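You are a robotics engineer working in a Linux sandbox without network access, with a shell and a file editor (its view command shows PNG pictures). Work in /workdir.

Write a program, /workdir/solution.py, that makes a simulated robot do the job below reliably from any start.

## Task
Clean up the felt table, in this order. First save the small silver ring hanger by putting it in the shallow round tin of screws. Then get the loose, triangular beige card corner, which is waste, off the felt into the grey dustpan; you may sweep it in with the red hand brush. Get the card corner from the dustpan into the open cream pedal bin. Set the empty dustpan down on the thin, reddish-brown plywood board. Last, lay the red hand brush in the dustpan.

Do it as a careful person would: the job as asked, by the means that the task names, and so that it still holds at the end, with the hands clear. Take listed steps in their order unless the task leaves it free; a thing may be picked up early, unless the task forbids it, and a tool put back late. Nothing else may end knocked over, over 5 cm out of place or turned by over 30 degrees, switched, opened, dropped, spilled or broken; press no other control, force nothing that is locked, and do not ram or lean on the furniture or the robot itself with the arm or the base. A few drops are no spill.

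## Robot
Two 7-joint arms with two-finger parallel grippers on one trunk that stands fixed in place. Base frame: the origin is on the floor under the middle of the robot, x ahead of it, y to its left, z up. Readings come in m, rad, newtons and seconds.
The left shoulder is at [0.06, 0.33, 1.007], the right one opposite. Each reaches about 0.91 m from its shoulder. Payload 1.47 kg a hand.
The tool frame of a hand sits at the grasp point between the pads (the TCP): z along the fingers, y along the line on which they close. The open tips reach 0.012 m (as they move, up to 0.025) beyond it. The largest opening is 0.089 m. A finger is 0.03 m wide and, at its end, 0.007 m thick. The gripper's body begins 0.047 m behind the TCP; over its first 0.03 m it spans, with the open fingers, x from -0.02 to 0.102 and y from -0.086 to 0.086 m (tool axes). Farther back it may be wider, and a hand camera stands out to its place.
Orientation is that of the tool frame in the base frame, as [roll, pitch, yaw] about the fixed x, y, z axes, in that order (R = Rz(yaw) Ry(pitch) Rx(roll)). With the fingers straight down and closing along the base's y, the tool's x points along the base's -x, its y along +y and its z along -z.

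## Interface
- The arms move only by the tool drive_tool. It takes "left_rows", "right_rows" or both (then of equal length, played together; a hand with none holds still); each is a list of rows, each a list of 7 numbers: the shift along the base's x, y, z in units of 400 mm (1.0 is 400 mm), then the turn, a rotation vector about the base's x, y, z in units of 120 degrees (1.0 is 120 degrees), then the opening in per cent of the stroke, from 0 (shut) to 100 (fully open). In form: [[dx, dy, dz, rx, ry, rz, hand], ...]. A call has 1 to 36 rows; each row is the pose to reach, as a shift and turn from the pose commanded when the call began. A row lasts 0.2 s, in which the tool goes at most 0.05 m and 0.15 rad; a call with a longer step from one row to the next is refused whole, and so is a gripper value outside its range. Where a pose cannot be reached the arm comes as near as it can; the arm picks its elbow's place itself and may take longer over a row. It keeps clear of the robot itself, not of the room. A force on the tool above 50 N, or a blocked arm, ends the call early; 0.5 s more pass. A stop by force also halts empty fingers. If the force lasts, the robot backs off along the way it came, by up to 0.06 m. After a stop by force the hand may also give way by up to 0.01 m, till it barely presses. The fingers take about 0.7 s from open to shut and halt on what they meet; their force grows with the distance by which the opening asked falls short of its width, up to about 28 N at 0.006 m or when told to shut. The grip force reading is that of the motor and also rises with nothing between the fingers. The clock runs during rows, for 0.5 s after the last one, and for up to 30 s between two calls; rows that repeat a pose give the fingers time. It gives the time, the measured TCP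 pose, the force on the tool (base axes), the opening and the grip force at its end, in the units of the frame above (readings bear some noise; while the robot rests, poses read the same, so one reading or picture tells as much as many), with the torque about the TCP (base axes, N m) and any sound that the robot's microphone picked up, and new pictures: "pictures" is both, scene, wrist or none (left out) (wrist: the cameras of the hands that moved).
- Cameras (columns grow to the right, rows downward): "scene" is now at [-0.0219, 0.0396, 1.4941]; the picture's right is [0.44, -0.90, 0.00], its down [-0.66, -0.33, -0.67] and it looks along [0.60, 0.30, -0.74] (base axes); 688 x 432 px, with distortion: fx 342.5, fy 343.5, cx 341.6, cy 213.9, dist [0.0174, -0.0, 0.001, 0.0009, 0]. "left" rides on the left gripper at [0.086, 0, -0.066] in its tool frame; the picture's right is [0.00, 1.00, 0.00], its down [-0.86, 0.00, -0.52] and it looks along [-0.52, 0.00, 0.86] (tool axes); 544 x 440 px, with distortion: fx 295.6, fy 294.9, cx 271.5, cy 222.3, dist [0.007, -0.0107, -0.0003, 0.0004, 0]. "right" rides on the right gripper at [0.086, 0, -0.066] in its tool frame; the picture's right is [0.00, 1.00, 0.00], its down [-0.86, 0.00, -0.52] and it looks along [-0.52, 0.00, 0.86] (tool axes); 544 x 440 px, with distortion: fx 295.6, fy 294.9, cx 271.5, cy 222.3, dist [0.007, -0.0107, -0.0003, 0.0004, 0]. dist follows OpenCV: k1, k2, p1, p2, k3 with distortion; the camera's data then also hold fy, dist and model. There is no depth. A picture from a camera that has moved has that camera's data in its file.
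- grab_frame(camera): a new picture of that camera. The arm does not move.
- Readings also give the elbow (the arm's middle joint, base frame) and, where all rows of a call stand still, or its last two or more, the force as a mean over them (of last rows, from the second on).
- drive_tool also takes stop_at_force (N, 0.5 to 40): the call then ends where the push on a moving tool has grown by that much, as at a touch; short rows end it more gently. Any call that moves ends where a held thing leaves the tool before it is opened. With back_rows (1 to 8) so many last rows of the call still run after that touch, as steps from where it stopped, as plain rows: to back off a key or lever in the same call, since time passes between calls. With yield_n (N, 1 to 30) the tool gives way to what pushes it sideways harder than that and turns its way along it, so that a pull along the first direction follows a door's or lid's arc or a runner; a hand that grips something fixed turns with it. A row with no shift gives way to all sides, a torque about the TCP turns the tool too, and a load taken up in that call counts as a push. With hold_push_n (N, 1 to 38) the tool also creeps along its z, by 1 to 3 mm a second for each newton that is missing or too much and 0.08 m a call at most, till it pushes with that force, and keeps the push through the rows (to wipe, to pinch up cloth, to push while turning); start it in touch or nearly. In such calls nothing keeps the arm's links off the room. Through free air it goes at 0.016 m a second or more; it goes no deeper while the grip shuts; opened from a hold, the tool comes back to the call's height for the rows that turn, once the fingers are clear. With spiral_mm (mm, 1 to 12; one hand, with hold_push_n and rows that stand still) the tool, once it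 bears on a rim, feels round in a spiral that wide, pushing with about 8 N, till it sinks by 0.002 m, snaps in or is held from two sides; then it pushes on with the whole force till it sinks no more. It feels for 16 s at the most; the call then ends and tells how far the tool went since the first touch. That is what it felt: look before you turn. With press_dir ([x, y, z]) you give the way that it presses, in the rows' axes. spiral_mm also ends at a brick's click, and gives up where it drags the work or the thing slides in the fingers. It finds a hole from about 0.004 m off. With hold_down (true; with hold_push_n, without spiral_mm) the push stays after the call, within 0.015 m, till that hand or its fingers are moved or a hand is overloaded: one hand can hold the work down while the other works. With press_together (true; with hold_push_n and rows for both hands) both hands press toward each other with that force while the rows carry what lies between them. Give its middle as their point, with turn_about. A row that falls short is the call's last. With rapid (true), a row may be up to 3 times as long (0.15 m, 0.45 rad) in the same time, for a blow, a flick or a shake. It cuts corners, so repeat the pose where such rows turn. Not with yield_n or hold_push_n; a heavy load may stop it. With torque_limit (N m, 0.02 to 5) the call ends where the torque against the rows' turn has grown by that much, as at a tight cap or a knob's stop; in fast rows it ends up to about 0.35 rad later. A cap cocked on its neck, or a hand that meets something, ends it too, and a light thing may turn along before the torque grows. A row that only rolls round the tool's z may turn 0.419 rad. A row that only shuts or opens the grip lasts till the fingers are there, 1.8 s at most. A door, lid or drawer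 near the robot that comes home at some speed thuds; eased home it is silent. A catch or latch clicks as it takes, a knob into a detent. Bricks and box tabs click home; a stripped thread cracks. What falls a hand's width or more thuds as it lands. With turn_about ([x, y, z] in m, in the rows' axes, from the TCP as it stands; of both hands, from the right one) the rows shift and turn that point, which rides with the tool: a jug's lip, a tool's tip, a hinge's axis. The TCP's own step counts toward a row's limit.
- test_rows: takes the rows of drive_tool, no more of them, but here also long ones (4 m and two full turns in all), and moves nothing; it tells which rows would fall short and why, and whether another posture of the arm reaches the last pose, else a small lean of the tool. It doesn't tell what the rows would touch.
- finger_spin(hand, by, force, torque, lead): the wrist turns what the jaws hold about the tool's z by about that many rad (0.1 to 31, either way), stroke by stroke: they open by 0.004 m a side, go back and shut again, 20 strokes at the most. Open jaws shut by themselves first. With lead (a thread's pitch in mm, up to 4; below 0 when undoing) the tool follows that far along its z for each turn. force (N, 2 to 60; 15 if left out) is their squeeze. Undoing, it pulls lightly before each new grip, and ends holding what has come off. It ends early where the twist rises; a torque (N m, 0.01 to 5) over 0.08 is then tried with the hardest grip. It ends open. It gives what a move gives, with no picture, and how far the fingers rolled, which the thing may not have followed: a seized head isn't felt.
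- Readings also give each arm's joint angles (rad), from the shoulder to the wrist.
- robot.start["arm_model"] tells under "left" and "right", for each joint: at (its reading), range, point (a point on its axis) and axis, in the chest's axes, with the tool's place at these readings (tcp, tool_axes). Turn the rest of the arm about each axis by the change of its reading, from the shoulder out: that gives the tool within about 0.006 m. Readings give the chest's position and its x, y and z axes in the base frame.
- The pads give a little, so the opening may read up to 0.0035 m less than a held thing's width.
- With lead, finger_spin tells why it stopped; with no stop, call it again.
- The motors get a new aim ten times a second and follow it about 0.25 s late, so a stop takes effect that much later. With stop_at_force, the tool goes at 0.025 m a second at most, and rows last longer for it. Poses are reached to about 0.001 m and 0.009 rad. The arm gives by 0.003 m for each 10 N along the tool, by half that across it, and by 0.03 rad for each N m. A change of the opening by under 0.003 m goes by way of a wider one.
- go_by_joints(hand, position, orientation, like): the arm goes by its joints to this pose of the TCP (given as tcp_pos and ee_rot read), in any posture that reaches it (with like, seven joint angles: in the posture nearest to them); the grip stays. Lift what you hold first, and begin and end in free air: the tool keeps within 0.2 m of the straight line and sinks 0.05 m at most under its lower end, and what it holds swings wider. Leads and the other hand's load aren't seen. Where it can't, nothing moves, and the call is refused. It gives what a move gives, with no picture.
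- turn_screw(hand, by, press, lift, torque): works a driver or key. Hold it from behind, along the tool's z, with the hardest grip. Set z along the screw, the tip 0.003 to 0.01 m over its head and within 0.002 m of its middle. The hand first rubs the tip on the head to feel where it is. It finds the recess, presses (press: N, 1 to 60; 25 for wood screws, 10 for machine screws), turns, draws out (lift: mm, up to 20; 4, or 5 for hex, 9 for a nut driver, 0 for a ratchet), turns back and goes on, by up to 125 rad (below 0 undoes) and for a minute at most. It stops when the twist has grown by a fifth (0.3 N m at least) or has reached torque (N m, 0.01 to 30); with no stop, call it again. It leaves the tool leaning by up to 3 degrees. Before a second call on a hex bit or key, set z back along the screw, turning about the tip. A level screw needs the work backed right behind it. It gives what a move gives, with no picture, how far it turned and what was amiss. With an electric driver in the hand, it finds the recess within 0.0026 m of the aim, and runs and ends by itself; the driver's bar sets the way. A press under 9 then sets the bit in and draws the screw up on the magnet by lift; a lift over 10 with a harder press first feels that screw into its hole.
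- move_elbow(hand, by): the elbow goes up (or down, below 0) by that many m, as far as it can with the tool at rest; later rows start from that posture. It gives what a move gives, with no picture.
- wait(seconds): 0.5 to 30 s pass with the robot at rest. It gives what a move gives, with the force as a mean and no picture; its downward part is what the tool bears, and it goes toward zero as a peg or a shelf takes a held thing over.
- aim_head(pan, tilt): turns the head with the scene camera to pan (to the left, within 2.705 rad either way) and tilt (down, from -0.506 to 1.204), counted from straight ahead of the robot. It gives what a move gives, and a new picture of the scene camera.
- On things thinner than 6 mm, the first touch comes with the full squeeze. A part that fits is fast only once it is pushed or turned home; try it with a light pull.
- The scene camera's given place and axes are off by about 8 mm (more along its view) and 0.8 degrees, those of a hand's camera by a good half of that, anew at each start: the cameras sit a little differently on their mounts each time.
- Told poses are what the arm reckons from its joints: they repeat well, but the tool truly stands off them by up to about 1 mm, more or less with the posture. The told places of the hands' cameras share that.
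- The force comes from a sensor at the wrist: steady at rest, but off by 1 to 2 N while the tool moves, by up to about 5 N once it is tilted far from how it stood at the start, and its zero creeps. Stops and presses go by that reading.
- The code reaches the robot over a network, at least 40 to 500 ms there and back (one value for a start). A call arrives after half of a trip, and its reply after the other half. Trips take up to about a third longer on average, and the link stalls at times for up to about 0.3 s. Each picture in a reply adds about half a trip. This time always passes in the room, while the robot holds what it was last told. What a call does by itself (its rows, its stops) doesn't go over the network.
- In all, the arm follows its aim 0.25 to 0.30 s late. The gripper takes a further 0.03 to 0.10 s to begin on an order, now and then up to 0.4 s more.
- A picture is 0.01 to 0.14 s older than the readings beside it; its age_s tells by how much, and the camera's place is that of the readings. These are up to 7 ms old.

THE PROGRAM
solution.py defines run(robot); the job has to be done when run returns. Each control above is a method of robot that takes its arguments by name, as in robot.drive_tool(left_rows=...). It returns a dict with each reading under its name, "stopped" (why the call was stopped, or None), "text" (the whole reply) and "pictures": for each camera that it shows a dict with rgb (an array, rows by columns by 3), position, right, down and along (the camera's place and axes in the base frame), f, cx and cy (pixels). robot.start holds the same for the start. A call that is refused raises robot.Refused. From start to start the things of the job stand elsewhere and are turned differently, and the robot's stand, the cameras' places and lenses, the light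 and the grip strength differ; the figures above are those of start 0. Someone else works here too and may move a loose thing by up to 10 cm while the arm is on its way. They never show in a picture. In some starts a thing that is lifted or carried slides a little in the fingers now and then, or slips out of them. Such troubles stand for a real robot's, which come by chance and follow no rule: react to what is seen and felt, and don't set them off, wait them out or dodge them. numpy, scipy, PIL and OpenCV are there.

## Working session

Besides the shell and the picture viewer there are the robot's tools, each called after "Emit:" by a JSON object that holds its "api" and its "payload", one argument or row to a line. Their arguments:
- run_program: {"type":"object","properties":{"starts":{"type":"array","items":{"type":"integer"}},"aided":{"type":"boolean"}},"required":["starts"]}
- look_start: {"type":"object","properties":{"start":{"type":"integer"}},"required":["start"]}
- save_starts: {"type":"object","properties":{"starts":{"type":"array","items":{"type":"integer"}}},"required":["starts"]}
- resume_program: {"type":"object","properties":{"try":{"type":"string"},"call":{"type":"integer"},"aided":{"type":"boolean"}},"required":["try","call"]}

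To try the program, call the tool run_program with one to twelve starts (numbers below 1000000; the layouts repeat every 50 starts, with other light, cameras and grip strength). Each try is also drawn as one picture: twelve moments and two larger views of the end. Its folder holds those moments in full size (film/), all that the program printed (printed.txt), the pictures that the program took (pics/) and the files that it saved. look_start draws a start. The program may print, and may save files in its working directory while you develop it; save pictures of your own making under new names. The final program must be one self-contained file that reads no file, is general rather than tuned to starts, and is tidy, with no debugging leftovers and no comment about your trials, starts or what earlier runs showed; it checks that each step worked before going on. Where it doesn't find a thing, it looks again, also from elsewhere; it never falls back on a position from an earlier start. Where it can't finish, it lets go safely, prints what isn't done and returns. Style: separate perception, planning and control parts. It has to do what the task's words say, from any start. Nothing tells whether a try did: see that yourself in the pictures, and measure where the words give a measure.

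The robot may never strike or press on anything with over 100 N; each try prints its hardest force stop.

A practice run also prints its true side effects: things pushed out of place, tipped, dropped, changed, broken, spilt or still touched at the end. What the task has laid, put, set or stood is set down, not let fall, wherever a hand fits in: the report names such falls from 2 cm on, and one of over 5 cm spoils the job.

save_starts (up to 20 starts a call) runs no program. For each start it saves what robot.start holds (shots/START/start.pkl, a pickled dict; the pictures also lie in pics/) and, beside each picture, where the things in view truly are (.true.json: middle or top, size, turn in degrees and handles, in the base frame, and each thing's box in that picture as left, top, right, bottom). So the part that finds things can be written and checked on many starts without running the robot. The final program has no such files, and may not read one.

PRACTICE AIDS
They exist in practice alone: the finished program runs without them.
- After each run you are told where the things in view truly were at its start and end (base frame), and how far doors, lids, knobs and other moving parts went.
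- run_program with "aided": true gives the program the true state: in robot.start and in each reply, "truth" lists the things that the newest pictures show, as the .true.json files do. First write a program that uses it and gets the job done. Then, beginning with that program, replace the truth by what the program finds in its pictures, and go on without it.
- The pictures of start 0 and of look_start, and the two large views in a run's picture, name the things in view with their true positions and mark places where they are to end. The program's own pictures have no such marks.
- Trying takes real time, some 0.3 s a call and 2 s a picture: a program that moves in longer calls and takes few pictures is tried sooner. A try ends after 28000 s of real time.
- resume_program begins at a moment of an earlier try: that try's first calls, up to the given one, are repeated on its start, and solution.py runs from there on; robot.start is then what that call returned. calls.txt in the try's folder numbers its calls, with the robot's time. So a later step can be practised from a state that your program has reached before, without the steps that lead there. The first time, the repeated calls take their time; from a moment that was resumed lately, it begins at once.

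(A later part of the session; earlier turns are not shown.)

```bash
cd /workdir/dev; ls; wc -l src/*.py; cat binexp.py; cat ed.py; cat tfar.py
```

```text
aided_lib.py
aided_run.py
binexp.py
brief.py
build.sh
cal
carve.py
col0.py
colors.py
common.py
crops.py
cstat.py
data.py
dbg.py
ed.py
err1.pkl
exp10.py
exp11.py
exp2.py
exp3.py
exp4.py
exp5.py
exp6.py
exp7.py
exp8.py
exp9.py
final_v1.py
gbin.py
gen3.py
godev.py
grab_routes.py
kin0.py
logger.py
logs.py
mk.sh
mont.py
moves.py
ovl.py
ovl2.py
poses3.py
pv.py
replay.py
routes
sh2.py
show.py
skip.py
src
src_rake
src_v1
summ.py
summ2.py
t159.py
t159b.py
t46.py
t46b.py
t75.py
t75b.py
t75c.py
tanom.py
tanom2.py
tb1.py
tbb.py
tbin.py
tbin2.py
tbin3.py
tbin4.py
tbing.py
tbinmove.py
tcal.py
tcard.py
tcard2.py
tcard3.py
tcard4.py
tcard5.py
tcnt.py
tconf.py
tdrift.py
tedge.py
tedge2.py
tfar.py
tfind.py
tfing.py
tgeo.py
tgeo2.py
tgrasp.py
tmap.py
topview.py
tplan.py
trake.py
trake2.py
trake3.py
trake4.py
trake5.py
trake6.py
trank.py
tref.py
trest.py
troom.py
troute.py
troute2.py
tscale.py
tshow.py
tskew.py
tsurv.py
ttrack.py
tver.py
tview.py
tw3.py
twall.py
twall2.py
verdict.py
vox.pkl
watchdog.py
x0.py
x11.sh
zero.py
   135 src/00_head.py
   150 src/10_arm.py
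   168 src/20_things.py
   279 src/30_view.py
   362 src/35_fit.py
   209 src/40_eyes.py
   471 src/50_plan.py
   169 src/55_goals.py
   337 src/60_control.py
   321 src/70_job.py
  2601 total

BIN.grips=[Grip((0,-.119,.325),.024,0)];BIN.leans=(0,15,-15,30,-30);BIN.floor=.001
def _do(job):
    job.survey();H,A,E=job.handler,job.arms,job.eyes;b=E.things['bin'];P=H.planner();best=None
    for g,hand in product(grasps_of(BIN),HANDS):
        room=P.room(hand,g.opening,None,True);w=P.access(room,b.pose@g.pose)
        if w:
            c=g.cost+w.costs+.5*travel_cost(P.joints[hand],w.entries)
            if best is None or c.min()<best[0]: best=(c.min(),hand,g,Visit(w.line,w.entries[c.argmin()]))
    c,hand,g,visit=best;print('plan',c,hand,g.pose.p,g.opening)
    H.use(hand);A.set_opening(hand,.06)
    line=H.approach(visit,None,.05,lambda:H.sighted('bin').pose@g.pose,False)
    H.close_in(line[-1],4);A.set_opening(hand,0,steps=5);print('width',A.width(hand))
    def rep(w):
        r=A.call('wait',seconds=.5);r2=A.call('grab_frame',camera='scene');T={t['name']:t for t in r2.get('truth',[])}
        print(w,A.pose(hand).p.round(3),np.round(r[hand+'_wrist_force'],1),np.round(r[hand+'_moment'],2),[(T[n]['centre'],T[n].get('yaw'),T[n].get('tilt'),T[n].get('now')) for n in('pedal bin','pedal bin lid') if n in T])
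    rep('closed');s=A.pose(hand);lift=[0,.004,.008][int(abs(A.robot.start['pictures']['scene']['f'])*10)%3];print('lift',lift)
    d=np.array([0,-.06,0])
    print(A.drive(hand,[s.raised(lift),s.raised(lift).shifted(d)],stop_at_force=25));rep('pushed')
    print(A.drive(hand,[s.raised(.008).shifted(d)],stop_at_force=25));rep('lifted')
    print(A.drive(hand,[s.raised(.008)],stop_at_force=25));rep('pulled')
    print(A.drive(hand,[s],stop_at_force=25));rep('lowered')
    A.set_opening(hand,.05,steps=3);H.leave(line);rep('left')
Job.do=_do
def sub(f,a,b):
    f=f if '/' in f else '/workdir/dev/src/'+[x for x in sorted(__import__('os').listdir('/workdir/dev/src')) if x.startswith(f)][0]
    s=open(f).read();assert s.count(a)==1,(f,s.count(a),a);open(f,'w').write(s.replace(a,b))
def between(f,a,b,new):
    "replace from the start of a up to (not including) b; b None: to the end"
    f=f if '/' in f else '/workdir/dev/src/'+[x for x in sorted(__import__('os').listdir('/workdir/dev/src')) if x.startswith(f)][0]
    s=open(f).read();assert s.count(a)==1,(f,s.count(a),a);i=s.index(a);j=len(s) if b is None else s.index(b,i+1);open(f,'w').write(s[:i]+new+s[j:])
import sys,time; sys.path.insert(0,'/workdir/dev')
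from common import *
S=module();np.set_printoptions(precision=3,suppress=True,linewidth=200)
def scene(s):
    d,T=load(s%100);th=truth_things(S,T);W=truth_wall(S,th);J={h:np.array(d[h+'_joint angles']) for h in S.HANDS}
    pan=th["dustpan"].pose;front=(pan.R[:,1],pan.p@pan.R[:,1]-.205)
    for n in('hanger','card'): th.pop(n,None)
    th['dustpan']=S.Thing(S.PAN,S.goals_on_board(th['board'],S.PAN)[0].pose)
    if s==144:
        sh=S.FALLEN_BRUSHES[2];R=S.rot_z(np.radians(150));th['brush']=S.Thing(sh,S.Pose(np.array([.85,.8,.8])-R@(sh.middle*[1,1,0]),R))
    return th,W,front,J
if __name__=='__main__':
  for s in (0,46,144):
    th,W,front,J=scene(s);b=th['bin'];br=th['brush']
    print(s,'nearest brush point',S.norm(br.pose.place(br.shape.corners)-S.SHOULDER['left']).min().round(3))
    for label,dy in (('as is',0),('bin +2',.02),('bin +4',.04),('bin +8',.08),('no bin',2)):
        t2=dict(th);t2['bin']=S.Thing(b.shape,b.pose.shifted(np.array([0,dy,0])))
        P=S.Planner(t2,W,front,J);ok=[]
        for g in S.grasps_of(br.shape):
            w=P.access(P.room('left',g.opening,g.load,True),br.pose@g.pose,True)
            if w: ok.append((round(g.cost,1),round(float(w.costs.min()),1),round(float(g.pose.p[0]),3),round(np.degrees(np.arccos(-g.pose.R[2,2])))))
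        print('  ',label,len(ok),ok[:4],flush=True)
```

```bash
cd /workdir/dev; cat src/00*.py src/10*.py src/20*.py
```

```text
"""Clean up the felt table.

The hanger goes into the screw tin, the card corner into the dustpan and from there into the
pedal bin, the dustpan onto the plywood board, and the brush into the dustpan.

Parts: geometry, models of the robot and the things, perception, planning, control, the job.
All lengths are in metres and all angles in radians, in the robot's base frame.
"""
from collections import namedtuple
from contextlib import suppress
from functools import cached_property, lru_cache, partial
from itertools import islice, product

import cv2
import numpy as np
from scipy.optimize import least_squares
from scipy.spatial.transform import Rotation

TABLE = 0.80
UP = np.array([0.0, 0.0, 1.0])
HANDS = ("left", "right")


class Trouble(Exception):
    """A step that cannot be done as planned."""


# ======================================================================================
# Geometry
# ======================================================================================

def turn(angle, i, j):
    """Rotation matrices that turn axis i toward axis j."""
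    angle = np.asarray(angle, float)
    out = np.zeros(angle.shape + (3, 3))
    out[..., i, i] = out[..., j, j] = np.cos(angle)
    out[..., j, i] = np.sin(angle)
    out[..., i, j] = -out[..., j, i]
    out[..., 3 - i - j, 3 - i - j] = 1.0
    return out


def rot_x(angle):
    return turn(angle, 1, 2)


def rot_y(angle):
    return turn(angle, 2, 0)


def rot_z(angle):
    return turn(angle, 0, 1)


def wrap(angle):
    return (angle + np.pi) % (2 * np.pi) - np.pi


def norm(v):
    return np.linalg.norm(v, axis=-1)


def unit(v):
    v = np.asarray(v, float)
    return v / norm(v)[..., None]


def heading(angle):
    return np.array([np.cos(angle), np.sin(angle), 0.0])


def bearing(v):
    return np.arctan2(v[1], v[0])


class Pose(namedtuple("Pose", "p R")):
    """A place and an orientation; a @ b chains two of them."""

    @staticmethod
    def flat(x, y, yaw, z=TABLE):
        return Pose(np.array([x, y, z], float), rot_z(yaw))

    def __matmul__(self, other):
        return Pose(self.p + self.R @ other.p, self.R @ other.R)

    def inverse(self):
        return Pose(-self.p @ self.R, self.R.T)

    def place(self, points):
        return np.asarray(points, float) @ self.R.T + self.p

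    def local(self, points):
        return (np.asarray(points, float) - self.p) @ self.R

    def shifted(self, by):
        return Pose(self.p + by, self.R)

    def raised(self, by):
        return self.shifted(by * UP)

    def turn_to(self, other):
        return Rotation.from_matrix(other.R @ self.R.T).as_rotvec()

    def toward(self, other, share):
        spin = Rotation.from_rotvec(self.turn_to(other) * share).as_matrix()
        return Pose(self.p + (other.p - self.p) * share, spin @ self.R)

    @property
    def yaw(self):
        return bearing(self.R[:, 0])


def line_of_poses(start, end, step, turn_step):
    """Evenly spaced poses after start, up to and including end."""
    count = int(max(norm(end.p - start.p) / step, norm(start.turn_to(end)) / turn_step)) + 1
    return [start.toward(end, k / count) for k in range(1, count + 1)]


def box(x0, x1, y0, y1, z0, z1):
    return np.array([(x, y, z) for x in (x0, x1) for y in (y0, y1) for z in (z0, z1)])


def turns(count):
    return np.linspace(0, 2 * np.pi, count, endpoint=False)


def ring(radius, z, count=28):
    a = turns(count)
    return np.stack([radius * np.cos(a), radius * np.sin(a), np.full(count, z)], 1)


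def box_distance(points, low, high):
    """Signed distance of points from an axis-aligned box."""
    d = np.maximum(low - points, points - high)
    return norm(np.maximum(d, 0)) + np.minimum(d.max(-1), 0)


# ======================================================================================
# Model of the robot
# ======================================================================================

SHOULDER = {"left": np.array([0.06, 0.33, 1.007]), "right": np.array([0.06, -0.33, 1.007])}
JOINT_SIGN = {"left": np.array([-1.0, 1, -1, 1, -1, 1, -1]), "right": np.ones(7)}
JOINT_LOW = np.array([-3.054, -2.024, -3.054, -0.052, -3.054, -1.658, -3.054])
JOINT_HIGH = np.array([3.054, 2.059, 3.054, 3.159, 3.054, 3.106, 3.054])
UPPER_ARM = np.array([0.0525, 0.0, 0.293])
FOREARM = np.array([-0.0775, 0.0, 0.3425])
WRIST_TO_TCP = np.array([-0.076, 0.0, 0.2468])
TOOL_FLIP = np.diag([-1.0, -1.0, 1.0])
FINGERS_DOWN = np.diag([-1.0, 1.0, -1.0])
FULL_OPENING = 0.089
HAND_CAMERA = Pose(np.array([0.086, 0.0, -0.066]),
                   np.array([[0.0, -0.856, -0.517], [1.0, 0.0, 0.0], [0.0, -0.517, 0.856]]))
HEAD = np.array([-0.10, 0.0, 1.55])

# Balls (x, y, z, radius) that enclose each link of the left arm; the right arm is its mirror.
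LINK_BALLS = [np.array(balls) for balls in (
    [(0, 0, -.2, .066), (0, 0, -.13, .064), (0, 0, -.06, .066), (0, 0, 0, .064)],
    [(0, -.083, 0, .058), (0, -.088, .055, .052), (0, -.083, .11, .056), (0, -.04, .11, .053),
     (0, 0, .11, .054), (0, 0, .16, .052)],
    [(-.0525, 0, -.09, .051), (-.048, 0, -.045, .053), (-.025, -.01, -.01, .06),
     (0, -.02, 0, .053), (0, .025, 0, .05)],
    [(0, .073, 0, .051), (-.038, .076, .048, .047), (-.0775, .068, .095, .051),
     (-.0775, .03, .1, .05), (-.0775, 0, .1, .048), (-.0775, 0, .145, .048)],
    [(0, 0, -.16, .047), (0, .012, -.12, .044), (0, .045, -.085, .04), (0, .056, -.045, .039),
     (0, .053, 0, .047)],
    [(0, .01, 0, .046), (0, -.02, 0, .045), (-.04, -.005, .005, .049), (-.08, 0, 0, .048),
     (-.076, 0, .045, .045), (-.076, 0, .085, .043)],
)]
PALM_BALLS = np.array([
    (0, 0, -.155, .043), (0, .012, -.122, .044), (0, -.012, -.122, .044), (0, .022, -.092, .037),
    (0, -.022, -.092, .037), (0, .028, -.068, .029), (0, -.028, -.068, .029), (0, 0, -.068, .029),
    (-.038, 0, -.1, .028), (.094, 0, -.076, .026), (.07, 0, -.098, .015), (.05, 0, -.112, .015)])


def tip_reach(opening):
    """How far the fingertips stand beyond the TCP."""
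    return np.interp(opening, [0, .022, .044, .067, .089], [.025, .0255, .0238, .0195, .0123])


def hand_balls(opening):
    """Balls that enclose the gripper and its camera, in the tool frame."""
    tip, half = tip_reach(opening), opening / 2
    finger = [(x, half + .004, tip - back, .007)
              for x in (-.009, 0, .009) for back in (.007, .019, .031)]
    finger += [(0, half + .011, tip - .042, .016), (0, .044 + .3 * opening, tip - .076, .017),
               (0, .028 + .4 * opening, tip - .06, .016)]
    finger = np.array(finger)
    return np.vstack([PALM_BALLS, finger, finger * [1, -1, 1, 1]])


def link_frames(hand, joints):
    """Origins and axes of the six links and of the tool, for any batch of joint angles."""
    q = np.asarray(joints) * JOINT_SIGN[hand]
    axes = [rot_z(q[..., 0])]
    for k in range(1, 7):
        axes.append(axes[-1] @ (rot_y if k % 2 else rot_z)(q[..., k]))
    axes[6] = axes[6] @ TOOL_FLIP
    shoulder = np.broadcast_to(SHOULDER[hand], q.shape[:-1] + (3,))
    elbow = shoulder + axes[2] @ UPPER_ARM
    wrist = elbow + axes[3] @ FOREARM
    tcp = wrist + axes[5] @ WRIST_TO_TCP
    return list(zip((shoulder, shoulder, elbow, elbow, wrist, wrist, tcp), axes))


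def tool_pose(hand, joints):
    return Pose(*link_frames(hand, joints)[6])


def arm_balls(hand, joints, tool_balls):
    """Centres and radii of the balls round an arm, and the link that each belongs to."""
    mirror = [1, 1 if hand == "left" else -1, 1, 1]
    groups = [balls * mirror for balls in LINK_BALLS] + [tool_balls]
    centres = [origin[..., None, :] + balls[:, :3] @ np.swapaxes(axes, -1, -2)
               for (origin, axes), balls in zip(link_frames(hand, joints), groups)]
    link = np.repeat(np.arange(7), [len(balls) for balls in groups])
    return np.concatenate(centres, -2), np.vstack(groups)[:, 3], link


def elbow_height(hand, joints):
    """How far the elbow stands over the line from shoulder to wrist, or over the TCP if that is more."""
    shoulder, elbow, wrist, tcp = (origin for origin, _ in link_frames(hand, joints)[::2])
    along = unit(wrist - shoulder)
    upward = unit(UP - along[..., 2:] * along + 1e-9)
    return np.maximum(((elbow - shoulder) * upward).sum(-1), (elbow - tcp)[..., 2])


def joint_room(joints):
    """The least distance of any joint from its stops."""
    return np.minimum(joints - JOINT_LOW, JOINT_HIGH - joints).min(-1)


def postures(hand, pose, count=72):
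    """Joint angles that reach a tool pose, in closed form for a spread of last-joint angles."""
    q7 = np.linspace(-2.85, 2.85, count)
    axes6 = pose.R @ TOOL_FLIP @ rot_z(-q7)
    reach = pose.p - axes6 @ WRIST_TO_TCP - SHOULDER[hand]
    upper, fore = norm(UPPER_ARM), norm(FOREARM)
    cosine = (norm(reach) ** 2 - upper ** 2 - fore ** 2) / (2 * upper * fore)
    straight = np.arctan2(UPPER_ARM[0], UPPER_ARM[2]) - np.arctan2(FOREARM[0], FOREARM[2])
    q4 = straight + np.arccos(np.clip(cosine, -1, 1))
    in4 = rot_y(-q4) @ UPPER_ARM + FOREARM
    in6 = np.einsum("nji,nj->ni", axes6, reach)
    ratio = in4[:, 2] / np.hypot(in6[:, 0], in6[:, 2])
    ok = (abs(cosine) < 1) & (abs(ratio) < 1)
    q7, q4, axes6, in4, in6, ratio = (a[ok] for a in (q7, q4, axes6, in4, in6, ratio))
    found = []
    for wrist_side in (1, -1):
        q6 = wrap(wrist_side * np.arccos(ratio) - np.arctan2(in6[:, 0], in6[:, 2]))
        in5 = np.einsum("nij,nj->ni", rot_y(q6), in6)
        q5 = wrap(np.arctan2(in4[:, 1], in4[:, 0]) - np.arctan2(in5[:, 1], in5[:, 0]))
        axes3 = axes6 @ rot_y(-q6) @ rot_z(-q5) @ rot_y(-q4)
        for side in (1, -1):
            q1 = np.arctan2(side * axes3[:, 1, 2], side * axes3[:, 0, 2])
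            q2 = side * np.arccos(np.clip(axes3[:, 2, 2], -1, 1))
            q3 = np.arctan2(side * axes3[:, 2, 1], -side * axes3[:, 2, 0])
            found.append(np.stack([q1, q2, q3, q4, q5, q6, q7], 1))
    found = np.concatenate(found) * JOINT_SIGN[hand]
    return found[joint_room(found) > 0.2]


def follow(hand, joints, poses):
    """The joint angles along a line of poses when the joints move as little as they can.

    Takes a batch of start postures. Returns the angles at each pose and the worst miss.
    """
    q = np.array(joints, float)
    track, miss = [], np.zeros(len(q))
    for pose in poses:
        for sweep in range(4):
            frames = link_frames(hand, q)
            tcp, axes = frames[6]
            spin = 0.5 * np.cross(axes, pose.R, axis=-2).sum(-1)
            error = np.concatenate([pose.p - tcp, 0.3 * spin], -1)
            if sweep == 3 or norm(error).max() < 3e-4:
                break
            axis = np.stack([R[..., 1 if k % 2 else 2] for k, (_, R) in enumerate(frames)], 1)
            axis = axis * JOINT_SIGN[hand][:, None]
            lever = tcp[:, None] - np.stack([origin for origin, _ in frames], 1)
            jac = np.concatenate([np.cross(axis, lever), 0.3 * axis], -1)
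            gram = np.swapaxes(jac, 1, 2) @ jac + 3e-5 * np.eye(6)
            q = q + np.clip((jac @ np.linalg.solve(gram, error[..., None]))[..., 0], -0.4, 0.4)
        track.append(q)
        miss = np.maximum(miss, norm(error))
    return np.stack(track, 1), miss


# ======================================================================================
# Models of the things
# ======================================================================================

Part = namedtuple("Part", "points colour")
Grip = namedtuple("Grip", "point width cost rolls sag", defaults=[(0,), 0.0])
Thing = namedtuple("Thing", "shape pose")
Wall = namedtuple("Wall", "normal offset")
Load = namedtuple("Load", "shape pose sag")


class Shape:
    """A thing as it rests on a level surface: its convex parts and the places to take it by.

    At a grip the jaws shut along the thing's y, or rolled about its x by one of the grip's rolls.
    The fingers may lean along its x by any of the leans. Rolls and leans are given in degrees.
    A grip's sag is the angle by which the thing's far end may swing down under its own weight.
    The fingertips stay above the floor, a height in the thing's frame. A thing that is too large
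    to be known by its outline in a close picture has lines: chains of points along its plainest edges.
    """

    def __init__(self, name, parts, grips=(), leans=(0,), floor=0.001, lines=(), upright=Pose.flat(0, 0, 0, 0)):
        self.name, self.parts, self.grips, self.leans, self.floor = name, parts, grips, leans, floor
        self.upright = upright
        self.edges = np.array([pair for line in lines for pair in zip(line, line[1:])])
        self.lows = np.array([part.points.min(0) for part in parts])
        self.highs = np.array([part.points.max(0) for part in parts])
        self.corners = np.vstack([part.points for part in parts])
        self.middle = (self.lows.min(0) + self.highs.max(0)) / 2
        self.radius = norm(self.corners - self.middle).max()

    def distance(self, points):
        return box_distance(points[..., None, :], self.lows, self.highs).min(-1)

    @cached_property
    def skin(self):
        """Points spread over the thing, the outermost ones first."""
        cloud = np.vstack([np.linspace(part.points[:, None], part.points[None], 7).reshape(-1, 3)
                           for part in self.parts])
        gap = norm(cloud - self.middle)
        chosen = []
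        while gap.max() > min(0.03, 0.6 * self.radius) or not chosen:
            chosen.append(cloud[gap.argmax()])
            to_new = norm(cloud - chosen[-1])
            gap = np.minimum(gap, to_new) if len(chosen) > 1 else to_new
        return np.array(chosen)

    def tipped(self, by, grips):
        """The same thing resting on another side."""
        floor = (self.corners @ by.T)[:, 2].min()
        moved = Pose(-floor * UP, by)
        parts = [Part(moved.place(part.points), part.colour) for part in self.parts]
        grips = [grip._replace(point=moved.place(grip.point)) for grip in grips]
        return Shape(self.name, parts, grips, self.leans, upright=moved)


def bar(start, end, width):
    """A bar along x; each of its ends is (x, lowest z, highest z)."""
    return np.array([(x, y, z) for x, *heights in (start, end)
                     for y in (-width / 2, width / 2) for z in heights])


def drum(bottom, top):
    """A round body; its bottom and its top are each (radius, z)."""
    return np.vstack([ring(*bottom), ring(*top)])


def wire(a, b):
    return np.vstack([box(-.001, .001, -.001, .001, -.001, .001) + end for end in (a, b)])


HANGER = Shape("hanger", [
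    Part(np.vstack([box(-.011, .005, -.0058, .0058, 0, .002), ring(.0064, .001, 8) - (.011, 0, 0)]), "mirror"),
    *(Part(wire(a, b) * (1, side, 1), "mirror") for side in (-1, 1) for a, b in (
        ((.004, .0052, .002), (.011, .0063, .009)), ((.011, .0063, .009), (.0145, 0, .0125)))),
], [Grip((.006, y, .002), .015, 25 * abs(y)) for y in (0, .004, -.004)], leans=(0, 12, 25), floor=0.0005)

TIN_RADIUS = 0.041
TIN = Shape("tin", [Part(drum((TIN_RADIUS, 0), (TIN_RADIUS, .014)), "steel")])


def wedge(bottom, top):
    return np.array([(x, y, z) for x, y in ((-.038, 0), (.038, 0), (0, .038)) for z in (bottom, top)])


CARD = Shape("card", [Part(wedge(0, .026), "card or shade"), Part(wedge(.026, .027), "card")],
             [Grip((0, .019, .012), .038, 0)], leans=(0, 15, -15, 30))
FALLEN_CARDS = [Shape("card", [Part(wedge(0, .027), "card")], leans=CARD.leans).tipped(by, [Grip(point, .027, 0)])
                for by, point in ((rot_x(np.pi / 2), (0, .012, .0135)),
                                  (rot_x(np.pi / 2) @ rot_z(-0.75 * np.pi), (0, .016, .0135)))]

PAN_FLOOR = 0.003
PAN_BODY = np.array([(-.046, -.1225), (.1715, .1225)])
PAN = Shape("dustpan", [
    Part(box(-.044, .128, -.1225, .1225, 0, PAN_FLOOR), "grey"),
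    Part(box(.128, .1715, -.1225, .1225, 0, .002), "dark"),
    Part(box(-.046, -.034, -.1225, .1225, 0, .05), "grey"),
    *(Part(bar(start, end, .004) + (0, side * .1205, 0), "grey") for side in (-1, 1) for start, end in (
        ((-.044, 0, .05), (.005, 0, .05)), ((.005, 0, .05), (.06, 0, .034)),
        ((.06, 0, .034), (.16, 0, .006)))),
    Part(bar((-.044, .033, .051), (-.1715, .047, .064), .024), "grey"),
], [Grip((.03, side * .1205, .026), .004, 0) for side in (-1, 1)],
    leans=(0, 15, -15, 30, -30, 45, -45), floor=PAN_FLOOR + 0.003, lines=[
    *(np.array([(-.044, 0, .05), (.005, 0, .05), (.06, 0, .034), (.11, 0, .02), (.16, 0, .006)]) + (0, y, 0)
      for y in (-.121, .121)),
    *(np.linspace((x, -.12, z), (x, .12, z), 5) for x, z in ((-.045, .05), (.128, .003), (.1715, .001))),
    *(np.linspace((-.05, y, .047), (-.16, y, .06), 3) for y in (-.012, .012))])

RAKE_GRIPS = tuple(Grip((x, side * .1205, z), .004, cost)
                   for side in (-1, 1) for x, z, cost in ((.03, .026, 0), (.055, .02, .4), (.08, .015, 1.1)))

HANDLE_GRIPS = [Grip((x, 0, z), .023, cost, (0, 15, -15, 30, -30, 62, -62, 72, -72), 0.7) for x, z, cost in (
    (-.048, .061, .3), (-.08, .063, .9), (-.118, .066, 1.8))]


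def head_grips(z, width, rolls=(0,)):
    places = ((.035, 0), (.075, .2), (.003, .25), (.105, .6), (.125, 1.0))
    return [Grip((x, 0, z), width, cost, rolls) for x, cost in places]


def brush_parts(head, bristles):
    return [Part(box(-.017, .138, -.017, .017, .046, .063), head),
            Part(bar((.005, .049, .069), (-.135, .057, .076), .022), "red"),
            Part(box(-.012, .14, -.018, .018, 0, .046), bristles)]


BRUSH = Shape("brush", brush_parts("red", "bristle"), head_grips(.056, .035, (0, 12, -12, 22, -22, 30, -30))
              + HANDLE_GRIPS, leans=(0, 15, -15, 30, -30, 45, 58, 70))
FALLEN_BRUSHES = [
    *(BRUSH.tipped(rot_x(side * np.pi / 2), head_grips(.0315, .06) + HANDLE_GRIPS) for side in (1, -1)),
    Shape("brush", brush_parts("red or shade", "tufts"), leans=BRUSH.leans).tipped(
        rot_x(np.pi) @ rot_y(-0.05), head_grips(.035, .03) + HANDLE_GRIPS)]

BOARD_HALF = np.array([.195, .145])
BOARD_TOP = 0.004
BOARD = Shape("board", [Part(box(-.195, .195, -.145, .145, 0, BOARD_TOP), "wood")])

BIN_RADIUS, BIN_HEIGHT, LID_MIDDLE = 0.125, 0.345, np.array([0, .143, .474])


class BinShape(Shape):
    """The open bin: its y axis points to the upright lid."""

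    def distance(self, points):
        """The distance from its wall, lid and fittings, with room for a misjudged lid."""
        share = np.clip(points[..., 2] / BIN_HEIGHT, 0, 1)
        wall = np.hypot(norm(points[..., :2]) - (.112 + .006 * share), points[..., 2] - share * BIN_HEIGHT)
        from_lid = points - LID_MIDDLE
        lid = np.hypot(np.maximum(norm(from_lid[..., ::2]) - BIN_RADIUS, 0), from_lid[..., 1])
        fittings = box_distance(points[..., None, :], self.lows[3:], self.highs[3:]) - (.022, .018, .005)
        return np.minimum.reduce([wall - .011, lid - .022, fittings.min(-1)])


BIN = BinShape("bin", [
    Part(drum((.119, .022), (.12, .34)), "cream"),
    Part(drum((BIN_RADIUS, .34), (BIN_RADIUS, BIN_HEIGHT)), "dark"),
    Part(drum((.123, -.008), (.123, .008)) @ rot_x(np.radians(86)).T + LID_MIDDLE, "cream"),
    Part(box(-.028, .028, .121, .138, .328, .35), "dark"),
    Part(box(-.024, .024, .148, .16, .598, .616), "dark"),
    Part(box(-.04, .04, -.18, -.11, .01, .046), "dark"),
], lines=[np.resize(ring(.121, BIN_HEIGHT), (29, 3))])

FRAME_LEAN = 0.13

STANCES = {"hanger": [HANGER], "tin": [TIN], "card": [CARD, *FALLEN_CARDS], "dustpan": [PAN],
           "brush": [BRUSH, *FALLEN_BRUSHES], "board": [BOARD], "bin": [BIN]}
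```

```bash
cd /workdir/dev; cat src/50*.py
```

```text
# ======================================================================================
# Planning: free space and paths
# ======================================================================================

LINK_MARGIN = 0.008
TRAVEL_MARGIN = 0.03
CLUTTER_HEIGHT = 0.045
GRAZE = 0.0025
AMPLE = 0.08


def pair_gaps(a, a_radii, b, b_radii):
    """The gaps between every ball of one set and every ball of another."""
    square = ((a * a).sum(-1)[..., :, None] + (b * b).sum(-1)[..., None, :]
              - 2 * a @ np.swapaxes(b, -1, -2))
    return np.sqrt(np.maximum(square, 0)) - a_radii[:, None] - b_radii


def polyline(corners, step=0.03, turn_step=0.12):
    """Evenly spaced poses along a chain of poses, both ends included."""
    return corners[:1] + [pose for a, b in zip(corners, corners[1:])
                          for pose in line_of_poses(a, b, step, turn_step)]


class Room:
    """What one arm, with its opening and its load, has to keep clear of."""

    def __init__(self, hand, things, walls, front, other_arm, opening, load=None):
        self.hand, self.things, self.walls, self.front, self.load = hand, things, walls, front, load
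        self.other_arm = other_arm
        self.hand_balls = self.tool_balls = self.swung_balls = hand_balls(opening)
        if load:
            skin = np.column_stack([load.pose.place(load.shape.skin), np.zeros(len(load.shape.skin))])
            self.tool_balls = self.swung_balls = np.vstack([self.hand_balls, skin])
        if load and load.sag:
            skin[:, :3] = skin[:, :3] @ rot_y(load.sag * np.sign(load.pose.R[1, 1])).T
            self.swung_balls = np.vstack([self.tool_balls, skin])

    def distance(self, points, floor=TABLE):
        flat = points.reshape(-1, 3)
        off_mast = flat - HEAD
        off_mast[:, 2] = np.maximum(off_mast[:, 2], 0)
        least = np.minimum.reduce([flat[:, 2] - floor, norm(off_mast) - 0.05, norm(flat - HEAD) - 0.14]
                                  + [wall.offset - flat @ wall.normal for wall in self.walls])
        for shape, pose in self.things:
            local = pose.local(flat)
            near = box_distance(local, shape.lows.min(0), shape.highs.max(0)) < 0.07 + AMPLE
            least[near] = np.minimum(least[near], shape.distance(local[near]))
        return least.reshape(points.shape[:-1])

    def tool_gaps(self, poses):
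        """The free space round each ball of the hand and its load, at each of some tool poses."""
        centres = np.array([pose.place(self.tool_balls[:, :3]) for pose in poses])
        return self.distance(centres) - self.tool_balls[:, 3]

    def tool_fits(self, poses, taking, graze=GRAZE):
        """Whether the tool is free all along a line; a thing to be taken may touch what it lies by."""
        gaps = self.tool_gaps(poses)
        if taking:
            load = slice(len(self.hand_balls), None)
            gaps[:, load] -= np.clip(gaps[0, load].min(), -0.012, 0)
        return gaps.min() > -graze

    def hand_gap(self, pose):
        """The free space between the hand and the things round it."""
        return (self.distance(pose.place(self.hand_balls[:, :3]), 0) - self.hand_balls[:, 3]).min()

    def arm_clearance(self, joints, floor=TABLE):
        """The free space round the arm's links, and between the tool and the robot."""
        centres, radii, link = arm_balls(self.hand, joints, self.tool_balls)
        gaps = pair_gaps(centres, radii, *self.other_arm).min(-1) - 0.05
        links = (link > 0) & (link < 6)
        gaps[..., links] = np.minimum(gaps[..., links], self.distance(centres[..., links, :], floor)
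                                      - radii[links] - LINK_MARGIN)
        for near, far in ((link <= 1, link >= 4), ((link == 2) | (link == 3), link == 6)):
            own = pair_gaps(centres[..., far, :], radii[far], centres[..., near, :], radii[near])
            gaps[..., far] = np.minimum(gaps[..., far], own.min(-1) + 0.005)
        return np.minimum(gaps[..., link > 0].min(-1), AMPLE)

    def travel_clearance(self, joints):
        """The free space on a move by the joints, above any clutter.

        The elbow may not hang under both the arm and the tool, and a load has to stay over the table.
        """
        floor = TABLE + CLUTTER_HEIGHT
        tcp, axes = tool_pose(self.hand, joints)
        centres = tcp[..., None, :] + self.swung_balls[:, :3] @ np.swapaxes(axes, -1, -2)
        clearance = np.minimum(self.arm_clearance(joints, floor),
                               (self.distance(centres, floor) - self.swung_balls[:, 3]).min(-1))
        clearance = np.minimum(clearance, elbow_height(self.hand, joints) - 0.015)
        if self.load:
            across, edge = self.front
            clearance = np.minimum(clearance, (tcp @ across - edge + 0.06) / 4)
        return clearance

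    def tilt_room(self, joints):
        """How far the load is from tilting too much, on the scale of a clearance."""
        return 0.5 * ((tool_pose(self.hand, joints).R @ self.load.pose.R)[..., 2, 2] - 0.75)

    def along(self, joints, poses):
        """The arm's clearance along a line of poses from each of some postures, and where each ends.

        The clearance is below zero for a posture in which the line cannot be followed.
        """
        track, miss = follow(self.hand, joints, poses)
        followed = (miss < 0.002) & (joint_room(track).min(1) > 0.1)
        return np.where(followed, self.arm_clearance(track).min(1), -1.0), track[:, -1]


class Router:
    """Finds a path in joint space from the end of an arm's trail of postures to a goal.

    A dustpan that is level at both ends stays about level on the way.
    """

    def __init__(self, room, trail, goal, margin, barred, rng):
        self.room, self.trail, self.margin, self.rng = room, trail, margin, rng
        self.barred = [posture for hand, posture in barred if hand == room.hand]
        self.ends = np.array([trail[-1], goal])
        self.end_clearance = room.travel_clearance(self.ends)
        self.level = room.load and room.load.shape is PAN and room.tilt_room(self.ends).min() > TRAVEL_MARGIN

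    def slack(self, joints):
        """Clearance beyond what is needed; less is needed close to a cramped end of the path."""
        from_ends = abs(joints[:, None] - self.ends).max(-1)
        need = (self.end_clearance - 0.004 + 0.03 * from_ends).min(1)
        clearance = np.minimum(self.room.travel_clearance(joints), self.room.tilt_room(joints) if self.level else AMPLE)
        slack = clearance - np.minimum(need, self.margin)
        for posture in self.barred:
            slack[abs(joints - posture).max(1) < np.minimum(0.4, from_ends.min(1))] = -1
        return slack

    def free(self, a, b):
        way = np.linspace(a, b, int(abs(b - a).sum() / 0.08) + 3)
        return self.slack(way[2::6]).min() > 0 and self.slack(way).min() > 0

    def samples(self, centres, spread):
        """Free postures scattered round some others, those that make the least detour first."""
        hand, count = self.room.hand, len(centres)
        scale = spread * self.rng.random((count, 1)) * [1.0, 0.8, 1.0, 0.8, 0.7, 0.7, 0.4]
        joints = centres + self.rng.normal(size=(count, 7)) * scale
        tcp, axes = tool_pose(hand, joints)
        joints = joints[(joint_room(joints) > 0.3) & (joints[:, 3] > 0.65) & (tcp[:, 0] > 0.05) & (axes[:, 2, 2] < 0)]
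        joints = joints[self.slack(joints) > 0.005]
        tcp, end_tcps = tool_pose(hand, joints).p, tool_pose(hand, self.ends).p
        return joints[np.argsort((norm(joints[:, None] - self.ends) + 4 * norm(tcp[:, None] - end_tcps)).sum(1))]

    def gates(self, centres):
        """Postures with the upper arm upright: there the shoulder can swing round, to tilt the other way."""
        upright = centres * [0, 0, 0, 1, 1, 1, 1]
        upright[:, 2] = self.rng.uniform(-2, 2, len(centres))
        for gate in self.samples(upright, np.array([0, 0, 0, 1.2, 1.2, 1.2, 0]))[:5]:
            swung = gate + np.outer(np.arange(-2.4, 2.5, 0.6), [1, 0, -1, 0, 0, 0, 0])
            yield from swung[joint_room(swung) > 0.3]

    def waypoints(self, trees):
        """Postures that may link two trees: some from between them, and those that the arm has been through."""
        for count, spread in enumerate((0.7, 1.2, 0.7, 1.2, 1.8, 0.7, 1.2, 1.8)):
            first, second = (self.rng.choice([node for node, _ in tree], 600) for tree in trees)
            # The shoulder's tilt need not keep step with the other joints.
            share = np.clip(self.rng.uniform(-0.3, 1.3, (600, 2)), 0, 1)[:, [0, count % 2, 0, 0, 0, 0, 0]]
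            between = first + share * (second - first)
            nodes = self.samples(between, spread)
            yield from nodes[::len(nodes) // 60 + 1]
            if count == 2:
                yield from self.trail[::-1]
            if count >= 2 and self.ends[:, 1].prod() < 0:
                yield from self.gates(between)

    def path(self):
        """The postures to pass, the goal last; None if no path is found."""
        start, goal = self.ends
        if self.free(start, goal):
            return [goal]
        trees = [[(start, None)], [(goal, None)]]
        for node in self.waypoints(trees):
            links = [self.attach(tree, node) for tree in trees]
            if all(links):
                return self.shortened(self.branch(links[0])[::-1] + self.branch(links[1])[1:])
        return None

    def attach(self, tree, node):
        nearest = sorted(tree[1:], key=lambda entry: norm(entry[0] - node))[:2]
        for parent in [tree[0]] + nearest + tree[3:][-1:]:
            if self.free(parent[0], node):
                tree.append((node, parent))
                return tree[-1]
        return None

    @staticmethod
    def branch(entry):
        nodes = []
        while entry:
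            node, entry = entry
            nodes.append(node)
        return nodes

    def shortened(self, nodes):
        kept, at = [], 0
        while at < len(nodes) - 1:
            at = next((k for k in range(len(nodes) - 1, at + 1, -1) if self.free(nodes[at], nodes[k])), at + 1)
            kept.append(nodes[at])
        return kept


# ======================================================================================
# Planning: taking and setting down
# ======================================================================================

# The tool's pose in the thing's frame, and how the thing then sits in the hand.
Grasp = namedtuple("Grasp", "pose load width opening cost")
# A line into a tool pose, with the postures in which it can be entered and what each costs.
Access = namedtuple("Access", "line entries costs")
# A pose for the load; where that serves as a rake, also the pull from there.
Goal = namedtuple("Goal", "pose cost pull", defaults=[None])
# One end of a transfer: the line and the posture chosen for it.
Visit = namedtuple("Visit", "line entry")
Transfer = namedtuple("Transfer", "hand shape grasp pick goal cost")

FINGER_ROOM = 0.026
TURNING_ROLL = np.pi / 4
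LIFT = 0.115
HOVER = 0.04
# Places for an idle hand: the angle toward its own side, the distance from the shoulder, and the height.
DRAWN_IN = list(product((1.0, 0.5, 0.0), (0.2, 0.28), (1.25, 1.38)))
SWUNG_ACROSS = [(-0.8, 0.5, 1.1)]


def load_of(shape, tool, point, roll, sag):
    """How a thing sits in the shut fingers: jaws that are rolled far turn it onto its next side."""
    if abs(roll) > TURNING_ROLL:
        snap = rot_x(np.sign(roll) * np.pi / 2 - roll)
        tool = shape.upright.inverse() @ Pose(point - snap @ point, snap) @ tool
        shape = min(STANCES[shape.name], key=lambda stance: (stance.upright @ tool).R[2, 2])
        tool = shape.upright @ tool
    return Load(shape, tool.inverse(), sag)


@lru_cache(maxsize=None)
def grasps_of(shape, grips=()):
    """The ways to take a thing, by its usual grips or by others; the surest come first."""
    found = []
    lean_cost = 0.6 if shape.radius > 0.06 else 4 if shape.radius > 0.03 else 30
    for point, width, cost, rolls, sag in grips or shape.grips:
        for lean, roll, flip in product(np.radians(shape.leans), np.radians(rolls), (0, np.pi)):
            turning = abs(roll) > TURNING_ROLL
            opening = np.clip(width + min(width, FINGER_ROOM) + 0.02 * abs(roll) * (not turning), 0.03, FULL_OPENING)
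            balls, tips = hand_balls(opening), box(-.015, .015, -opening / 2, opening / 2, 0, tip_reach(width))
            axes = rot_x(roll) @ rot_z(flip) @ FINGERS_DOWN @ rot_y(lean)
            lowest = shape.floor - (tips @ axes[2]).min()
            for short in (0.0, 0.007, 0.014) if turning else (0.006,):
                tcp = point - np.clip((point[2] - lowest) / axes[2, 2], short, 0.02) * axes[:, 2]
                if shape is HANGER:
                    tcp = tcp + 0.008 * np.sign(np.round(axes[2, 0], 3)) * axes[:, 0]
                pose = Pose(np.append(tcp[:2], max(tcp[2], lowest)), axes)
                load = load_of(shape, pose, point, roll, sag)
                # The upper finger has to touch first, or the lower one would topple the thing.
                pose = pose.shifted(-0.004 * turning * np.sign(axes[2, 1]) * axes[:, 1])
                if (shape.distance(pose.place(balls[:, :3])) - balls[:, 3]).min() > -0.002:
                    risk = 1.9 + 6000 * short ** 2 if turning else 0.4 + 1.5 * abs(roll) if roll else 0
                    risk += lean_cost * lean ** 2 + sag * (not turning)
                    found.append(Grasp(pose, load, width, opening, cost + risk))
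    return sorted(found, key=lambda grasp: grasp.cost)


def rake_grasps():
    """The grasps in which the dustpan's handle points on from the fingers."""
    return [grasp for grasp in grasps_of(PAN, RAKE_GRIPS) if grasp.pose.R[0, 2] < -0.4]


def hover_line(line, loaded):
    """The poses from the outer end of a line to just short of its inner end.

    A load goes straight down; an empty hand moves square to the line on which its jaws shut.
    """
    jaws = line[-1].R[:, 1]
    if loaded or abs(jaws[2]) < 0.1:
        return line[:-1] + [line[-1].raised(HOVER)]
    hover = line[-1].shifted((HOVER + 0.01) * unit(UP - jaws[2] * jaws))
    return [line[0], hover.raised(0.03), hover]


def spread_out(joints, count):
    """The first postures of a list that differ clearly from each other."""
    kept = []
    for posture in joints:
        if len(kept) < count and all(abs(posture - other).max() > 0.25 for other in kept):
            kept.append(posture)
    return np.array(kept)


def cramp_cost(clearance):
    return 1.5 * np.clip(1 - clearance / 0.045, 0, 1) ** 2


def travel_cost(start, end):
    return 0.08 * (abs(end - start) * [1, 1, 1, 1, 1, 1, 0.4]).sum(-1)


def other_hand(hand):
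    return HANDS[hand == "left"]


class Planner:
    """Chooses hands, grasps and postures for a given state of the table and the arms.

    It shuns the tool poses at which something has gone wrong, and the postures that an arm would not take.
    """

    def __init__(self, things, walls, front, joints, shunned=(), barred=()):
        self.things, self.walls, self.front, self.joints = things, walls, front, joints
        self.shunned, self.barred = shunned, barred

    def posture_cost(self, hand, joints):
        """Dislikes joints near their stops, an elbow that is low or behind the shoulder, and past failures."""
        elbow = link_frames(hand, joints)[2][0] - SHOULDER[hand]
        cost = (2.0 * np.maximum(0.5 - joint_room(joints), 0) + 1.0 * np.maximum(0.15 - elbow[..., 2], 0)
                + 2.0 * np.maximum(-elbow[..., 0], 0))
        for side, posture in self.barred:
            if side == hand:
                same_flip = (joints[..., 1] * posture[1] > 0) & (self.joints[hand][1] * posture[1] < 0)
                cost = cost + 2.0 * (abs(joints - posture).max(-1) < 0.4) + 0.5 * same_flip
        return cost

    def room(self, hand, opening, load=None, other_yields=False):
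        """The room for one arm; the other arm counts as it stands, unless it will make way."""
        other = other_hand(hand)
        centres, radii, link = arm_balls(other, self.joints[other], np.vstack([PALM_BALLS, (0, 0, -.03, .09)]))
        other_arm = (centres[link == 0], radii[link == 0] + 0.03) if other_yields else (centres, radii)
        things = [thing for name, thing in self.things.items() if not (load and name == load.shape.name)]
        return Room(hand, things, self.walls, self.front, other_arm, opening, load)

    def ways_out(self, room, pose):
        """Lines on which the tool may leave a pose, with what each costs."""
        top = pose.raised(LIFT + (0.11 * room.load.sag if room.load else 0))
        inward = unit((SHOULDER[room.hand] - pose.p) * [1, 1, 0])
        off_bin = unit((pose.p - self.things["bin"].pose.p) * [1, 1, 0])
        round_bin = np.cross(UP, inward) * np.sign(np.cross(UP, inward) @ off_bin)
        yield [pose, top], 0.0
        for side in (0.06 * inward, 0.07 * round_bin, 0.05 * inward + 0.12 * round_bin):
            yield [pose, pose.raised(0.045), top.shifted(side)], 0.1 + norm(side)

    def access(self, room, pose, taking=False):
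        """The best line to a tool pose; None if the pose is out of reach."""
        hand = room.hand
        if norm(pose.p - SHOULDER[hand]) > 0.906:
            return None
        joints = postures(hand, pose)
        if not len(joints) or not room.tool_fits([pose], taking):
            return None
        joints = joints[::len(joints) // 90 + 1]
        clear = room.arm_clearance(joints)
        rank = np.argsort(self.posture_cost(hand, joints) + cramp_cost(clear))
        joints = spread_out(joints[rank[clear[rank] > 0]], 10)
        failures = sum(side == hand and norm(bad.p - pose.p) < 0.02 and norm(bad.turn_to(pose)) < 0.2
                       for side, bad in self.shunned)
        best, risk = None, 0.6 * failures + 60 * max(0, 0.006 - room.hand_gap(pose))
        for corners, cost in self.ways_out(room, pose) if len(joints) else ():
            if not room.tool_fits(polyline(corners, 0.015), taking):
                continue
            clear, entries = room.along(joints, polyline(corners, 0.04))
            at_entry = room.travel_clearance(entries)
            ok = (clear > 0) & (joint_room(entries) > 0.22) & (at_entry > 0.003)
            costs = cost + risk + self.posture_cost(hand, entries) + cramp_cost(clear) + cramp_cost(at_entry)
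            if ok.any() and (best is None or costs[ok].min() < best.costs.min()):
                best = Access(corners[::-1], entries[ok], costs[ok])
            if ok.any() and np.minimum(clear, at_entry)[ok].max() > 0.03:
                break
        return best

    def can_take(self, thing):
        return any(self.access(self.room(hand, grasp.opening, grasp.load, True), thing.pose @ grasp.pose, taking=True)
                   for grasp, hand in product(grasps_of(thing.shape), HANDS))

    def best_goal(self, room, goals, starts, start_costs, limit=np.inf):
        """The cheapest goal for the room's load: cost, goal, the start posture's index, visit."""
        best, reached = None, 0
        for goal in goals:
            if goal.cost + start_costs.min() + 0.2 > limit or reached >= 20:
                break
            way = self.access(room, goal.pose @ room.load.pose.inverse())
            if way:
                reached += 1
                total = start_costs[:, None] + way.costs + goal.cost + travel_cost(starts[:, None], way.entries)
                i, j = np.unravel_index(total.argmin(), total.shape)
                if total[i, j] < limit:
                    limit, best = total[i, j], (total[i, j], goal, i, Visit(way.line, way.entries[j]))
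        return best

    def transfer(self, thing, goals_for, limit=np.inf, grasps=()):
        """The best way for one hand to take a thing to one of the goals for its shape; None if there is none."""
        best, goals_for = None, lru_cache(maxsize=None)(goals_for)
        for grasp, hand in product(grasps or grasps_of(thing.shape), HANDS):
            if grasp.cost + 0.4 > limit:
                break
            goals = goals_for(grasp.load.shape)
            if not goals or grasp.cost + goals[0].cost + 0.4 > limit:
                continue
            room = self.room(hand, grasp.opening, grasp.load, True)
            way = self.access(room, thing.pose @ grasp.pose, taking=True)
            if way:
                costs = grasp.cost + way.costs + 0.5 * travel_cost(self.joints[hand], way.entries)
                found = self.best_goal(room, goals, way.entries, costs, limit)
                if found:
                    limit, goal, i, _ = found
                    best = Transfer(hand, thing.shape, grasp, Visit(way.line, way.entries[i]), goal, limit)
        return best

    def relay(self, thing, goals_for, spots_for, limit, grasps=()):
        """A transfer to one of some spots from which a second one reaches the goals."""
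        tried, spots_for = [], lru_cache(maxsize=None)(spots_for)

        def untried(shape):
            return [spot for spot in spots_for(shape) if all(
                norm(spot.pose.p - pose.p) > 0.07 or abs(wrap(spot.pose.yaw - pose.yaw)) > 0.7 for pose in tried)]

        for _ in range(8):
            first = self.transfer(thing, untried, limit - 1.5)
            if not first:
                return None
            moved = Thing(first.grasp.load.shape, first.goal.pose)
            later = Planner({**self.things, thing.shape.name: moved}, self.walls, self.front, self.joints)
            if later.transfer(moved, goals_for, min(limit - first.cost, 5.5), grasps):
                return first
            tried.append(moved.pose)
        return None

    def vantage(self, point, distance, hands, load=None):
        """A hand, the first if it will do, and a posture in which its camera looks down on a point."""
        best = (np.inf, None)
        for rank, hand in enumerate(hands):
            room = self.room(hand, FULL_OPENING, load, True)
            joints, costs = [np.zeros((0, 7))], [np.zeros(0)]
            for farther, tilt, toward in product((1.0, 1.35), (0.1, 0.4, 0.75), turns(8)):
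                axes = rot_z(toward) @ rot_y(tilt)
                sight = point + np.linspace(0.12, farther * distance, 12)[:, None] * axes[:, 2]
                for spin in turns(6) if room.distance(sight).min() > 0.02 else ():
                    camera = Pose(sight[-1], axes @ rot_z(spin) @ rot_x(np.pi - 0.12))
                    joints.append(postures(hand, camera @ HAND_CAMERA.inverse(), 10))
                    costs.append(np.full(len(joints[-1]), 0.6 * rank + 1.5 * tilt ** 2 + 2 * (farther - 1)))
            joints = np.concatenate(joints)
            costs = np.concatenate(costs) + self.posture_cost(hand, joints) + travel_cost(self.joints[hand], joints)
            for batch in np.array_split(np.argsort(costs), 20) if len(costs) > 20 else ():
                if costs[batch[0]] > best[0]:
                    break
                clear = room.travel_clearance(joints[batch])
                total = np.where(clear > 0.015, costs[batch] + 2 * cramp_cost(clear), np.inf)
                if total.min() < best[0]:
                    best = (total.min(), (hand, joints[batch[total.argmin()]]))
        return best[1]

    def rest(self, hand, places):
        """A posture with the fingers down at one of some places round an arm's shoulder.

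        Where all of these are more cramped than the arm is now, it stays as it is.
        """
        room, side = self.room(hand, FULL_OPENING), 1 if hand == "left" else -1
        best, least = (np.inf, self.joints[hand]), min(0.005, room.travel_clearance(self.joints[hand]))
        for angle, radius, height in places:
            place = SHOULDER[hand] * [1, 1, 0] + radius * heading(side * angle) + height * UP
            for yaw in side * angle + turns(4):
                joints = postures(hand, Pose(place, rot_z(yaw) @ FINGERS_DOWN), 16)
                if len(joints):
                    clear = room.travel_clearance(joints)
                    costs = (self.posture_cost(hand, joints) + travel_cost(self.joints[hand], joints) - 0.6 * angle
                             + 3 * cramp_cost(clear - 0.02) + 60 * np.maximum(0.02 - clear, 0))
                    costs[clear < least] = np.inf
                    best = min(best, (costs.min(), joints[costs.argmin()]), key=lambda entry: entry[0])
        return best[1]
```

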